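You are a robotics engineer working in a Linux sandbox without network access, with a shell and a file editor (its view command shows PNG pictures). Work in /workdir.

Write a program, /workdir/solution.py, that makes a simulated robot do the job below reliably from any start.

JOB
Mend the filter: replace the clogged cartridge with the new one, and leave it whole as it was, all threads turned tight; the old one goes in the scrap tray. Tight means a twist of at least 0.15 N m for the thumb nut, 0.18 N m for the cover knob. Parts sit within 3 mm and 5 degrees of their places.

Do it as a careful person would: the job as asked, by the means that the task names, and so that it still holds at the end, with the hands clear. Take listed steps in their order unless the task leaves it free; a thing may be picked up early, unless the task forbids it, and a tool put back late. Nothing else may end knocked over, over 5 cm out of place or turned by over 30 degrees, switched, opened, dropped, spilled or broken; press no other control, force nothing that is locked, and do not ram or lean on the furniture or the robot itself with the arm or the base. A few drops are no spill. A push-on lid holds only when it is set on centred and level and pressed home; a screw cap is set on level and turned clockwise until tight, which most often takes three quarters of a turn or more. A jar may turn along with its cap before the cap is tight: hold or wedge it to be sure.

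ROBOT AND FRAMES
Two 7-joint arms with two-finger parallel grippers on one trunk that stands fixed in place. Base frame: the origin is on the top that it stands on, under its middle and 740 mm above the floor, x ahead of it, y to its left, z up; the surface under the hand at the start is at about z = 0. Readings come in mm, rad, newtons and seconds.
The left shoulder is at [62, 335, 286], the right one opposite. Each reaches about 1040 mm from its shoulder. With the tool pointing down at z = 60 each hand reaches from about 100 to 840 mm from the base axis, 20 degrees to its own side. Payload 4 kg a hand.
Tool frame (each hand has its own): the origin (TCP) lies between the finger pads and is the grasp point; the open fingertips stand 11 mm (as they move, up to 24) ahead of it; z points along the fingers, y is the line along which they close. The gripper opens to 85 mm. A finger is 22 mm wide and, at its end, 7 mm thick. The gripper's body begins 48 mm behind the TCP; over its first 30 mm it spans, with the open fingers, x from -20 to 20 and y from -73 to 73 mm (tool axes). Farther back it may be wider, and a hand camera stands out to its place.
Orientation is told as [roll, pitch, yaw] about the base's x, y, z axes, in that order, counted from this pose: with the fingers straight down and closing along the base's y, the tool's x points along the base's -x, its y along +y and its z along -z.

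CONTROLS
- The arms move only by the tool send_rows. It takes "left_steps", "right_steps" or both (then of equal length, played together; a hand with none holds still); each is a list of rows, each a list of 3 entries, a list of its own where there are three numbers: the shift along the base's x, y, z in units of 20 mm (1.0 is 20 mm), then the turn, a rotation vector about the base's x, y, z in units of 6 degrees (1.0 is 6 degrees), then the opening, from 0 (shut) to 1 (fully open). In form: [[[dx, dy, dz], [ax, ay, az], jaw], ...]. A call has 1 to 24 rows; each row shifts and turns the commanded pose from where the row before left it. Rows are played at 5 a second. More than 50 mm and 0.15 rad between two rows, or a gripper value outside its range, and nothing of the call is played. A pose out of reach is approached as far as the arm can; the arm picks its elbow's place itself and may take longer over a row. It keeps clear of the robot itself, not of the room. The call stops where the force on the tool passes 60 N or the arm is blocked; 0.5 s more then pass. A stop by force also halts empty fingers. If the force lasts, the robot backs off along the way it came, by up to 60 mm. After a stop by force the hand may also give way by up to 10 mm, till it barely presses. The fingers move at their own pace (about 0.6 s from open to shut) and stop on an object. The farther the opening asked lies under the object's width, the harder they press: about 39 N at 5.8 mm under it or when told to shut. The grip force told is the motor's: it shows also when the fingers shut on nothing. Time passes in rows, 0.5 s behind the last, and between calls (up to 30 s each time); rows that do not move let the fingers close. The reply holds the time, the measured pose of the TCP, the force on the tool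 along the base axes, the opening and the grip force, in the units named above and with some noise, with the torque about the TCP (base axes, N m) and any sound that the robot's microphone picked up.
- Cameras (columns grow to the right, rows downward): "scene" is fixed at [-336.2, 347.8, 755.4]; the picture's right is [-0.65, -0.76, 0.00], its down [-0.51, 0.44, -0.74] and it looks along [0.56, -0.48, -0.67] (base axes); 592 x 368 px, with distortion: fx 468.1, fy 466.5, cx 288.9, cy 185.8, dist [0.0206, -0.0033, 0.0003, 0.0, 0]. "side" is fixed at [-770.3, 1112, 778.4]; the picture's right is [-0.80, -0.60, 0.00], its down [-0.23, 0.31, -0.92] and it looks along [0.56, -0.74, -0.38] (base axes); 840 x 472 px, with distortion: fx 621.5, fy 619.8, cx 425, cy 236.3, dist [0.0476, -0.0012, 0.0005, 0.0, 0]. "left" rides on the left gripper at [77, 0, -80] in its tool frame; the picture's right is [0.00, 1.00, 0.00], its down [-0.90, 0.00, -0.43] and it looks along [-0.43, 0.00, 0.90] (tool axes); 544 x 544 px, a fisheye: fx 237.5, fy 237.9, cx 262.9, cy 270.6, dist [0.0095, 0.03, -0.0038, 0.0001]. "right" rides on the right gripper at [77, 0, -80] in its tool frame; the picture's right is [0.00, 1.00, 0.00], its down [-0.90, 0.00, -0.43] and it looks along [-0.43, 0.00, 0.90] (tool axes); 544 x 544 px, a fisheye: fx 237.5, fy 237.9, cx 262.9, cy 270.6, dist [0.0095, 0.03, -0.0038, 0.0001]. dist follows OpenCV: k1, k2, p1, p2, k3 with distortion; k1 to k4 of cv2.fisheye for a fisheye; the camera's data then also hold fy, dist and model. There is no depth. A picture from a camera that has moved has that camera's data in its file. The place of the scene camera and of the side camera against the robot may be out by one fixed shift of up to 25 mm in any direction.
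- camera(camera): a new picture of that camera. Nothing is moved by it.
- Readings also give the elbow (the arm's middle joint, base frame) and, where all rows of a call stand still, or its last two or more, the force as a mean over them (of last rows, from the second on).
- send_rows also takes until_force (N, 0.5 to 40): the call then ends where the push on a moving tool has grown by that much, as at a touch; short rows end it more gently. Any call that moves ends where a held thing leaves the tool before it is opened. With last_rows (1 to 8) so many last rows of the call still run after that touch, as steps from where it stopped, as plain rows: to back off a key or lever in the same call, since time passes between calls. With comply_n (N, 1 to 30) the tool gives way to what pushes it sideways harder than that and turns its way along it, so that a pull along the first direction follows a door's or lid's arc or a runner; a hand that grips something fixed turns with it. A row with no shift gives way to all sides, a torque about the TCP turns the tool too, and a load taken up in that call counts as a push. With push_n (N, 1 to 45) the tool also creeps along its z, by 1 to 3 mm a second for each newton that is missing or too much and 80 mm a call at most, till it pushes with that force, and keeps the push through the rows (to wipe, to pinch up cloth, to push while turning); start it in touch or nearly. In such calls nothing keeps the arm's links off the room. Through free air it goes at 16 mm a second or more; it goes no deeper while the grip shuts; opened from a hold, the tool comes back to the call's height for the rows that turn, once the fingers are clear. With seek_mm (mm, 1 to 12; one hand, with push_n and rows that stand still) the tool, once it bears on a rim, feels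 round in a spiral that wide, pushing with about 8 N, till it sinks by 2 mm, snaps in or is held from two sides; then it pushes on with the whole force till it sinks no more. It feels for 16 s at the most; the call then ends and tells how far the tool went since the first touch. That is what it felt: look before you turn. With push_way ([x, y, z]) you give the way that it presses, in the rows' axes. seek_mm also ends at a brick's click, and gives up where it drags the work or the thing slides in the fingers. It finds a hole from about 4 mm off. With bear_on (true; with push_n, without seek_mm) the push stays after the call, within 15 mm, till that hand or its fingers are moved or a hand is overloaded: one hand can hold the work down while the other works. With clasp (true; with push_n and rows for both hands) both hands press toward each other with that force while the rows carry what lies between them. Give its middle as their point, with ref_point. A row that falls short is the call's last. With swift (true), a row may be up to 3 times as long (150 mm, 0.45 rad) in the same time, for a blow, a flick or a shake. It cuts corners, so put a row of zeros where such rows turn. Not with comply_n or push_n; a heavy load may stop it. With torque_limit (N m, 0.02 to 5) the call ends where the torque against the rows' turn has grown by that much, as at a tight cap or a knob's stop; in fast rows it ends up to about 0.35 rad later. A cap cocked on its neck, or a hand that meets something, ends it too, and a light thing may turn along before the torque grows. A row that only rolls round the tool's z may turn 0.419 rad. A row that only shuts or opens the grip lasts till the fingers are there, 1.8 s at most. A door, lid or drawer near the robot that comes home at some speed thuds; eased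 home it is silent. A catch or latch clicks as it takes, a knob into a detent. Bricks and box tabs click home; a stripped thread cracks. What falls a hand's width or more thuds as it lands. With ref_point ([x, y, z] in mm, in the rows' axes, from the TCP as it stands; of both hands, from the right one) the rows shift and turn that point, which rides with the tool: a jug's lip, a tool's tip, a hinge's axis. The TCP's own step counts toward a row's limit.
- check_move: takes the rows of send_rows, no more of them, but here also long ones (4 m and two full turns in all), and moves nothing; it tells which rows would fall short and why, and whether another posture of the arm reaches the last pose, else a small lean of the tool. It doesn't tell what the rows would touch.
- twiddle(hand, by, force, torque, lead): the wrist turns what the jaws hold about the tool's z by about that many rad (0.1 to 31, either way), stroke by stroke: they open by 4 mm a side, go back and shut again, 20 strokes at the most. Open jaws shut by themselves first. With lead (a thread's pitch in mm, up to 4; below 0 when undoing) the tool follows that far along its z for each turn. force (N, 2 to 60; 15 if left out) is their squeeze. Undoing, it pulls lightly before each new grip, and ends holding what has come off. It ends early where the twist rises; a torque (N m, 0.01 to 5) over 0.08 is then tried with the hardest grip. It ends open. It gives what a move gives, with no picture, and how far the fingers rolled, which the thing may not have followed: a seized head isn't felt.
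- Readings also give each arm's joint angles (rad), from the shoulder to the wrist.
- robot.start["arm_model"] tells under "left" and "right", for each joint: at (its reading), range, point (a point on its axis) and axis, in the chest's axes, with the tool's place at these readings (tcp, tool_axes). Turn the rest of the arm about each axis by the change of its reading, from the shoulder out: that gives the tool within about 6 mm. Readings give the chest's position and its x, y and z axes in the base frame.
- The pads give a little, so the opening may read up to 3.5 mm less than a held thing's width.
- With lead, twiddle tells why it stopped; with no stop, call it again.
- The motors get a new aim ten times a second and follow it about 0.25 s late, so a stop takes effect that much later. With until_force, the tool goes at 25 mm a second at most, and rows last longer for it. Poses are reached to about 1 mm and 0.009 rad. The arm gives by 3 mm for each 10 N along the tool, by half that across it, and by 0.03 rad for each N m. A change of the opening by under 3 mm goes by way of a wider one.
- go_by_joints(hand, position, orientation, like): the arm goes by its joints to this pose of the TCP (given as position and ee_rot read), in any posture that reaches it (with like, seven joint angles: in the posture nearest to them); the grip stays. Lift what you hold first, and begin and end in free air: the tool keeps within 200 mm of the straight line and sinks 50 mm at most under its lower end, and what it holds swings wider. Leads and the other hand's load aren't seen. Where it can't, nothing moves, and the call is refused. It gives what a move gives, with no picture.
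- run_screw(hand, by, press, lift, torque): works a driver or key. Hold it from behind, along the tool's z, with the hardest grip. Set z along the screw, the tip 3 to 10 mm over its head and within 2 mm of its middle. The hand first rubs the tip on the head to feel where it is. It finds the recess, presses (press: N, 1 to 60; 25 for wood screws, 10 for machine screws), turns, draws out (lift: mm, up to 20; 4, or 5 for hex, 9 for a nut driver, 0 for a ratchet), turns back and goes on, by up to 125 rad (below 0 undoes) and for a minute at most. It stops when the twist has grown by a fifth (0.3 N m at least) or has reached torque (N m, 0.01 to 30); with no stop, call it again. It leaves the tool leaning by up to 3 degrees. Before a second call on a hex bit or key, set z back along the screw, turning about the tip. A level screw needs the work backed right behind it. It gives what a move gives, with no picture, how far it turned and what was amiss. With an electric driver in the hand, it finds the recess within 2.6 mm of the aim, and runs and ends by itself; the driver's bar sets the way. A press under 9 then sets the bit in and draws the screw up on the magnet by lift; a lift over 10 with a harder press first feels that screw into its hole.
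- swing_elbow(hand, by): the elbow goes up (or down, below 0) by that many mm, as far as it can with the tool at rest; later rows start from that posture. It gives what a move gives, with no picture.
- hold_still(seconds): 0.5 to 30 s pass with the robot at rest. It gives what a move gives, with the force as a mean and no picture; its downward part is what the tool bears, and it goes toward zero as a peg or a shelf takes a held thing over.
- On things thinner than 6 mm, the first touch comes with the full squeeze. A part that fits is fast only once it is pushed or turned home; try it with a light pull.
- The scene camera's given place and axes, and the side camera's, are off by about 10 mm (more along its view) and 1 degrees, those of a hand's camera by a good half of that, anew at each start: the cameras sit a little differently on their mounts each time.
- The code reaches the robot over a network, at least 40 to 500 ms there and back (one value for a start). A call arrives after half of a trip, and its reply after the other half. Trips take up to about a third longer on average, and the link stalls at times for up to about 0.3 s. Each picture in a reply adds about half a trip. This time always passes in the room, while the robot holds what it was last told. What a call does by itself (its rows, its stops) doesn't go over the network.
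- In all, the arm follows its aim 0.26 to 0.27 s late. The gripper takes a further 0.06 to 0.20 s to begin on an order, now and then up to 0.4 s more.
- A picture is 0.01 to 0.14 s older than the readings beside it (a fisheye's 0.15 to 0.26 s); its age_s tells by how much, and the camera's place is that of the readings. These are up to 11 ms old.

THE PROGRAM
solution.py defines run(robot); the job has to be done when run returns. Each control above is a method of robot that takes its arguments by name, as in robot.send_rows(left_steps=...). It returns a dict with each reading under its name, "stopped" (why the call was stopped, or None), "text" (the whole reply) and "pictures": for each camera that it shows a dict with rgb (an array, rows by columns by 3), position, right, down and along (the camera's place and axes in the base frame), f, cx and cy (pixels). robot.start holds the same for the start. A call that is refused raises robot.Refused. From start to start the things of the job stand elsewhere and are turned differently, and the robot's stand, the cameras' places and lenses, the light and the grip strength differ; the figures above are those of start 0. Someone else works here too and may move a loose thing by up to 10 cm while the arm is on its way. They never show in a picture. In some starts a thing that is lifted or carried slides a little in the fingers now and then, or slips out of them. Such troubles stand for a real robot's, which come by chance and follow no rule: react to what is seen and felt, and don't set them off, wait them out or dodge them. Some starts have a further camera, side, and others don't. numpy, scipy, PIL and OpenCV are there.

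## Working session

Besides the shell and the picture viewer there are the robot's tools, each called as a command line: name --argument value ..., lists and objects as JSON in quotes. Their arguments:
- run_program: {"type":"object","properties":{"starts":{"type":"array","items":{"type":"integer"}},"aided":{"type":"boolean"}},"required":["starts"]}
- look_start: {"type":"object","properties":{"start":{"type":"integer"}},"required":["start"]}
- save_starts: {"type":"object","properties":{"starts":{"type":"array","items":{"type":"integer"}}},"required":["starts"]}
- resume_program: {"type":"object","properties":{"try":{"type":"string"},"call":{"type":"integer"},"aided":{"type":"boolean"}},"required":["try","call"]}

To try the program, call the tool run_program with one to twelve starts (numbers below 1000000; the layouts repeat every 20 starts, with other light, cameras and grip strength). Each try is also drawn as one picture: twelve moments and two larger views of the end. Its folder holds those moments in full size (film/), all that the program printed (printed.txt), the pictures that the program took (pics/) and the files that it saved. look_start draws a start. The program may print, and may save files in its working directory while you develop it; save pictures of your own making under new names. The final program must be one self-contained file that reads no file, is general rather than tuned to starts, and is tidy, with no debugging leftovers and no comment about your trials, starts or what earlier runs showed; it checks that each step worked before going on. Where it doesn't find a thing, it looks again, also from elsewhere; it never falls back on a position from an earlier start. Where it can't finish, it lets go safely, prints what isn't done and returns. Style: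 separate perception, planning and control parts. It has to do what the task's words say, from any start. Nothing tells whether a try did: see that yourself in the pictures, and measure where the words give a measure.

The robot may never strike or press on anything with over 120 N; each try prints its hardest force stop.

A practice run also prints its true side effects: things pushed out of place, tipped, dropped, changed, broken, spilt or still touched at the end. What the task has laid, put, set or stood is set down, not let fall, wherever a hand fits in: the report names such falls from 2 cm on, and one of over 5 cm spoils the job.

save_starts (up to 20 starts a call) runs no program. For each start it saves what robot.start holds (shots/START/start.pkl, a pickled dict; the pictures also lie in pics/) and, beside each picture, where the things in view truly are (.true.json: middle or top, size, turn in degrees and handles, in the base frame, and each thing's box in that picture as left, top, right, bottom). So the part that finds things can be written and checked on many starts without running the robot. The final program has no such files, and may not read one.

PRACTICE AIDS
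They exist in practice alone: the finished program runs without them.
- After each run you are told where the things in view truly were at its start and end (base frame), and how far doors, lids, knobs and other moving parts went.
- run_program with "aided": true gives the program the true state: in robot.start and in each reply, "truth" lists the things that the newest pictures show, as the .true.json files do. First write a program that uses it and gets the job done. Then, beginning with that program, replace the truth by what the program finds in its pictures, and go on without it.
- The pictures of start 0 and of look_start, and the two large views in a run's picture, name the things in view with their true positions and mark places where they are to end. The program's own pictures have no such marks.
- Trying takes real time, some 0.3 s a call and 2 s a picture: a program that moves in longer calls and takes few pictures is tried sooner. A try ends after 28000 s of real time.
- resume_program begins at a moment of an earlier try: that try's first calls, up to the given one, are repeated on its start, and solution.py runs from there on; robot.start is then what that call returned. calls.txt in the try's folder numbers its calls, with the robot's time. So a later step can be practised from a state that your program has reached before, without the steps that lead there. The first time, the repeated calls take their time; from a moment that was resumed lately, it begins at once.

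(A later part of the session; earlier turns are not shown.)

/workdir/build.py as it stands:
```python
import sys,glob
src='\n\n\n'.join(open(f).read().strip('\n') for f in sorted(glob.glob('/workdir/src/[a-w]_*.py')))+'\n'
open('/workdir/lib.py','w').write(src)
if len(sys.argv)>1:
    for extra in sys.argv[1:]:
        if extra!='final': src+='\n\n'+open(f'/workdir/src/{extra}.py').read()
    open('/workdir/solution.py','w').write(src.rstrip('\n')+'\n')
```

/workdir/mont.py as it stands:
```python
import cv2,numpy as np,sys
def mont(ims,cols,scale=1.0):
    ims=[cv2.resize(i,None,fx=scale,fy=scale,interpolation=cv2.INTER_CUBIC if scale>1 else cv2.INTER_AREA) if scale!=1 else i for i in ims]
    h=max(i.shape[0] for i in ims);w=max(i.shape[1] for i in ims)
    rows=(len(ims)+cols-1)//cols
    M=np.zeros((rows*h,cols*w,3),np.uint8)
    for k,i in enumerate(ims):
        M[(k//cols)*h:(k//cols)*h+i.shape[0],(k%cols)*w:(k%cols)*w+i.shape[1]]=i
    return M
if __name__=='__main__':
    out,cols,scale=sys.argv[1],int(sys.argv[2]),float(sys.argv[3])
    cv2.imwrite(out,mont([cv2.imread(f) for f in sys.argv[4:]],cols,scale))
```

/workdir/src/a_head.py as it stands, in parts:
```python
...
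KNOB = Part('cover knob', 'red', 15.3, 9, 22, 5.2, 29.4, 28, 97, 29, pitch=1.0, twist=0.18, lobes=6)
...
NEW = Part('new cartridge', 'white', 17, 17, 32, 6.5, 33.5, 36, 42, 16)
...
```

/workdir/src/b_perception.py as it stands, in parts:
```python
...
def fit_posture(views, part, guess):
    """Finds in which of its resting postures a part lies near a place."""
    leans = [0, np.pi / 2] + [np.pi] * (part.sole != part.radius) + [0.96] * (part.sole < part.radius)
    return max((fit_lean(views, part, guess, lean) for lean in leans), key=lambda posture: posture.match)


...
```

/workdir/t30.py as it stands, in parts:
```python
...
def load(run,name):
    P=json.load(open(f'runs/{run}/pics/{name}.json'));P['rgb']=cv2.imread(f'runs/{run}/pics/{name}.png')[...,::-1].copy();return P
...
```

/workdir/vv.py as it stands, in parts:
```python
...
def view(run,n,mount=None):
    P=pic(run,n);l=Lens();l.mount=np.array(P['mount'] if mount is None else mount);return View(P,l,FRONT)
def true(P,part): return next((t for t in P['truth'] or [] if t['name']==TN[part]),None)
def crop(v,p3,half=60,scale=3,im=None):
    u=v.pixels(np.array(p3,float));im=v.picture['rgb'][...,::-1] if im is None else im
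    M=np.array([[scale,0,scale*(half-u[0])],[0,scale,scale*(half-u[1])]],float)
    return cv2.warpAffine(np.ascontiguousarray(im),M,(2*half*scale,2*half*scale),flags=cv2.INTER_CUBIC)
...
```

run_program --starts '[160,162,163,167,168,175,176,177]' --aided true

```text
start 160: the program ran to its end; ended at 1048 s after 519 calls; force stops 0; side effects: none; picture: runs/034_start160/film.png
truly, at the start (base frame, mm): new cartridge middle [152.0, -200.0, 16.0], turned -1.0 degrees; filter cover middle [190.0, -70.0, 67.0], turned -90.0 degrees; thumb nut middle [190.0, -70.0, 80.0], turned -90.0 degrees; cover knob middle [190.0, -70.0, 108.0], turned -90.0 degrees; clogged cartridge middle [190.0, -70.0, 58.0], turned -90.0 degrees; vac scrap top [134.0, 162.0, 4.0], turned -69.0 degrees; filter leaflet middle [554.0, -140.0, 133.0], turned -83.0 degrees
truly, at the end (base frame, mm): new cartridge middle [190.0, -71.0, 58.0], turned 4.0 degrees; filter cover middle [190.0, -70.0, 67.0], turned -155.0 degrees; thumb nut middle [190.0, -70.0, 80.0], turned 139.0 degrees; cover knob middle [190.0, -70.0, 108.0], turned 104.0 degrees; clogged cartridge middle [133.0, 160.0, 20.0], turned 48.0 degrees; vac scrap top [134.0, 162.0, 4.0], turned -69.0 degrees
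shoved thumb nut block
The thumb nut is tight, with 0.33 N m.
shoved cover post
Mishap: the cover was lost.
The cover knob is tight, with 0.42 N m.
returned at t=1048 calls=519 pics=45 cpu=41; 393:the cover was lost

start 162: the program ran to its end; ended at 1191 s after 550 calls; force stops 0; side effects: none; picture: runs/034_start162/film.png
truly, at the start (base frame, mm): new cartridge middle [323.0, 60.0, 16.0], turned -177.0 degrees; filter cover middle [240.0, 130.0, 67.0], turned -90.0 degrees; thumb nut middle [240.0, 130.0, 80.0], turned -90.0 degrees; cover knob middle [240.0, 130.0, 108.0], turned -90.0 degrees; clogged cartridge middle [240.0, 130.0, 58.0], turned -90.0 degrees; vac scrap top [287.0, 388.0, 4.0], turned -104.0 degrees; filter leaflet middle [608.0, 141.0, 133.0], turned -102.0 degrees; scrap tray middle [287.0, 388.0, 18.0], turned -104.0 degrees
truly, at the end (base frame, mm): new cartridge middle [240.0, 129.0, 58.0], turned -98.0 degrees; filter cover middle [240.0, 131.0, 66.0], turned -62.0 degrees; thumb nut middle [240.0, 130.0, 80.0], turned 129.0 degrees; cover knob middle [240.0, 130.0, 108.0], turned 119.0 degrees; clogged cartridge middle [290.0, 389.0, 20.0], turned 61.0 degrees; vac scrap top [287.0, 388.0, 4.0], turned -104.0 degrees
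shoved new cartridge block
Mishap: the new cartridge stands in a tight corner.
shoved thumb nut block
The thumb nut is tight, with 0.33 N m.
shoved cover block
The cover knob is tight, with 0.37 N m.
returned at t=1190 calls=550 pics=49 cpu=45; 272:the new cartridge stands in a tight corner

start 163: the program ran to its end; ended at 775 s after 398 calls; force stops 0; side effects: none; picture: runs/034_start163/film.png
truly, at the start (base frame, mm): new cartridge middle [127.0, -183.0, 16.0], turned -140.0 degrees; filter cover middle [240.0, -220.0, 67.0], turned -90.0 degrees; thumb nut middle [240.0, -220.0, 80.0], turned -90.0 degrees; cover knob middle [240.0, -220.0, 108.0], turned -90.0 degrees; clogged cartridge middle [240.0, -220.0, 58.0], turned -90.0 degrees; vac scrap top [137.0, -2.0, 4.0], turned -100.0 degrees; filter leaflet middle [597.0, -278.0, 133.0], turned -78.0 degrees
truly, at the end (base frame, mm): new cartridge middle [78.0, -286.0, 16.0], turned -145.0 degrees; filter cover middle [354.0, -153.0, 31.0], turned -70.0 degrees; thumb nut middle [323.0, -72.0, 6.0], turned 50.0 degrees; cover knob middle [241.0, -93.0, 11.0], turned 23.0 degrees; clogged cartridge middle [135.0, -3.0, 20.0], turned -66.0 degrees; vac scrap top [137.0, -2.0, 4.0], turned -100.0 degrees
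shoved new cartridge foot
Mishap: the new cartridge was lost.
Mishap: the new cartridge is nowhere to be found.
Stopped, since the new cartridge is nowhere to be found. Not done: put on the new cartridge, put on the thumb nut, put on the cover, put on the cover knob.
returned at t=775 calls=398 pics=52 cpu=52; 266:the new cartridge was lost; 393:the new cartridge is nowhere to be found

start 167: the program ran to its end; ended at 868 s after 726 calls; force stops 0; side effects: none; picture: runs/034_start167/film.png
truly, at the start (base frame, mm): new cartridge middle [-4.0, 267.0, 16.0], turned 165.0 degrees; filter cover middle [226.0, 170.0, 67.0], turned -135.0 degrees; thumb nut middle [226.0, 170.0, 80.0], turned -135.0 degrees; cover knob middle [226.0, 170.0, 108.0], turned -135.0 degrees; clogged cartridge middle [226.0, 170.0, 58.0], turned -135.0 degrees; vac scrap top [362.0, 274.0, 4.0], turned -105.0 degrees; filter leaflet middle [435.0, -104.0, 133.0], turned -145.0 degrees; scrap tray middle [362.0, 274.0, 18.0], turned -105.0 degrees
truly, at the end (base frame, mm): new cartridge middle [23.0, 297.0, 16.0], turned 175.0 degrees; filter cover middle [332.0, 92.0, 31.0], turned -150.0 degrees; thumb nut middle [96.0, 131.0, 6.0], turned 18.0 degrees; cover knob middle [224.0, 40.0, 11.0], turned -24.0 degrees; clogged cartridge middle [362.0, 274.0, 20.0], turned 160.0 degrees; vac scrap top [362.0, 274.0, 4.0], turned -105.0 degrees; filter leaflet middle [435.0, -104.0, 133.0], turned -145.0 degrees
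shoved new cartridge foot
Mishap: the new cartridge was lost.
Mishap: the right hand did not get where it was sent (out of reach).
Mishap: the new cartridge is nowhere to be found.
Stopped, since the new cartridge is nowhere to be found. Not done: put on the new cartridge, put on the thumb nut, put on the cover, put on the cover knob.
returned at t=868 calls=726 pics=64 cpu=78; 281:the new cartridge was lost; 442:the right hand did not get where it was sent (out of reach); 721:the new cartridge is nowhere to be found

start 168: the program ran to its end; ended at 997 s after 522 calls; force stops 0; side effects: none; picture: runs/034_start168/film.png
truly, at the start (base frame, mm): new cartridge middle [32.0, -86.0, 16.0], turned 107.0 degrees; filter cover middle [190.0, 30.0, 67.0], turned -90.0 degrees; thumb nut middle [190.0, 30.0, 80.0], turned -90.0 degrees; cover knob middle [190.0, 30.0, 108.0], turned -90.0 degrees; clogged cartridge middle [190.0, 30.0, 58.0], turned -90.0 degrees; vac scrap top [251.0, 268.0, 4.0], turned -95.0 degrees; filter leaflet middle [545.0, -45.0, 133.0], turned -108.0 degrees; thread sealant tin middle [605.0, 490.0, 38.0], turned -76.0 degrees; scrap tray middle [251.0, 268.0, 18.0], turned -95.0 degrees
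truly, at the end (base frame, mm): new cartridge middle [191.0, 29.0, 58.0], turned 122.0 degrees; filter cover middle [190.0, 29.0, 66.0], turned -77.0 degrees; thumb nut middle [190.0, 30.0, 80.0], turned 130.0 degrees; cover knob middle [190.0, 30.0, 108.0], turned 121.0 degrees; clogged cartridge middle [250.0, 268.0, 20.0], turned -177.0 degrees; vac scrap top [251.0, 268.0, 4.0], turned -95.0 degrees
The thumb nut is tight, with 0.36 N m.
shoved cover post
The cover knob is tight, with 0.47 N m.
returned at t=997 calls=522 pics=43 cpu=40

start 175: the program ran to its end; ended at 1276 s after 597 calls; force stops 0; side effects: none; picture: runs/034_start175/film.png
truly, at the start (base frame, mm): new cartridge middle [31.0, 103.0, 16.0], turned -90.0 degrees; filter cover middle [297.0, 240.0, 67.0], turned -135.0 degrees; thumb nut middle [297.0, 240.0, 80.0], turned -135.0 degrees; cover knob middle [297.0, 240.0, 108.0], turned -135.0 degrees; clogged cartridge middle [297.0, 240.0, 58.0], turned -135.0 degrees; vac scrap top [379.0, 433.0, 4.0], turned -169.0 degrees; filter leaflet middle [539.0, 18.0, 133.0], turned -128.0 degrees; scrap tray middle [379.0, 433.0, 18.0], turned -169.0 degrees
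truly, at the end (base frame, mm): new cartridge middle [298.0, 241.0, 58.0], turned -118.0 degrees; filter cover middle [297.0, 240.0, 67.0], turned -152.0 degrees; thumb nut middle [297.0, 240.0, 80.0], turned -141.0 degrees; cover knob middle [297.0, 240.0, 108.0], turned 100.0 degrees; clogged cartridge middle [381.0, 432.0, 20.0], turned 6.0 degrees; vac scrap top [379.0, 433.0, 4.0], turned -169.0 degrees
The thumb nut is tight, with 0.33 N m.
shoved cover foot
Mishap: the cover was lost.
shoved cover knob block
Mishap: the cover knob stands in a tight corner.
The cover knob is tight, with 0.46 N m.
returned at t=1276 calls=597 pics=57 cpu=56; 394:the cover was lost; 445:the cover knob stands in a tight corner

start 176: the program ran to its end; ended at 1092 s after 571 calls; force stops 0; side effects: none; picture: runs/034_start176/film.png
truly, at the start (base frame, mm): new cartridge middle [358.0, -156.0, 16.0], turned -94.0 degrees; filter cover middle [255.0, -198.0, 67.0], turned -45.0 degrees; thumb nut middle [255.0, -198.0, 80.0], turned -45.0 degrees; cover knob middle [255.0, -198.0, 108.0], turned -45.0 degrees; clogged cartridge middle [255.0, -198.0, 58.0], turned -45.0 degrees; vac scrap top [151.0, 50.0, 4.0], turned -59.0 degrees; filter leaflet middle [523.0, -93.0, 133.0], turned -44.0 degrees
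truly, at the end (base frame, mm): new cartridge middle [254.0, -198.0, 58.0], turned -49.0 degrees; filter cover middle [254.0, -198.0, 67.0], turned -45.0 degrees; thumb nut middle [255.0, -198.0, 80.0], turned 170.0 degrees; cover knob middle [74.0, -291.0, 11.0], turned 37.0 degrees; clogged cartridge middle [151.0, 51.0, 20.0], turned -105.0 degrees; vac scrap top [151.0, 50.0, 4.0], turned -59.0 degrees; thread sealant tin middle [223.0, 421.0, 38.0], turned -31.0 degrees
The thumb nut is tight, with 0.33 N m.
shoved cover knob foot
Mishap: the cover knob stands in a tight corner.
Mishap: the right hand did not get where it was sent (out of reach).
Mishap: the cover knob is nowhere to be found.
Stopped, since the cover knob is nowhere to be found. Not done: put on the cover knob.
returned at t=1092 calls=571 pics=73 cpu=72; 396:the cover knob stands in a tight corner; 467:the right hand did not get where it was sent (out of reach); 565:the cover knob is nowhere to be found

start 177: the program ran to its end; ended at 1037 s after 512 calls; force stops 0; side effects: none; picture: runs/034_start177/film.png
truly, at the start (base frame, mm): new cartridge middle [37.0, 140.0, 16.0], turned 32.0 degrees; filter cover middle [297.0, 240.0, 67.0], turned -135.0 degrees; thumb nut middle [297.0, 240.0, 80.0], turned -135.0 degrees; cover knob middle [297.0, 240.0, 108.0], turned -135.0 degrees; clogged cartridge middle [297.0, 240.0, 58.0], turned -135.0 degrees; vac scrap top [412.0, 478.0, 4.0], turned -110.0 degrees; filter leaflet middle [455.0, 97.0, 133.0], turned -137.0 degrees; scrap tray middle [412.0, 478.0, 18.0], turned -110.0 degrees
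truly, at the end (base frame, mm): new cartridge middle [297.0, 241.0, 58.0], turned 15.0 degrees; filter cover middle [297.0, 240.0, 66.0], turned -162.0 degrees; thumb nut middle [297.0, 240.0, 80.0], turned -144.0 degrees; cover knob middle [297.0, 240.0, 108.0], turned 55.0 degrees; clogged cartridge middle [412.0, 477.0, 20.0], turned 29.0 degrees; vac scrap top [412.0, 478.0, 4.0], turned -110.0 degrees
The thumb nut is tight, with 0.38 N m.
shoved cover post
The cover knob is tight, with 0.52 N m.
returned at t=1037 calls=512 pics=42 cpu=41
```

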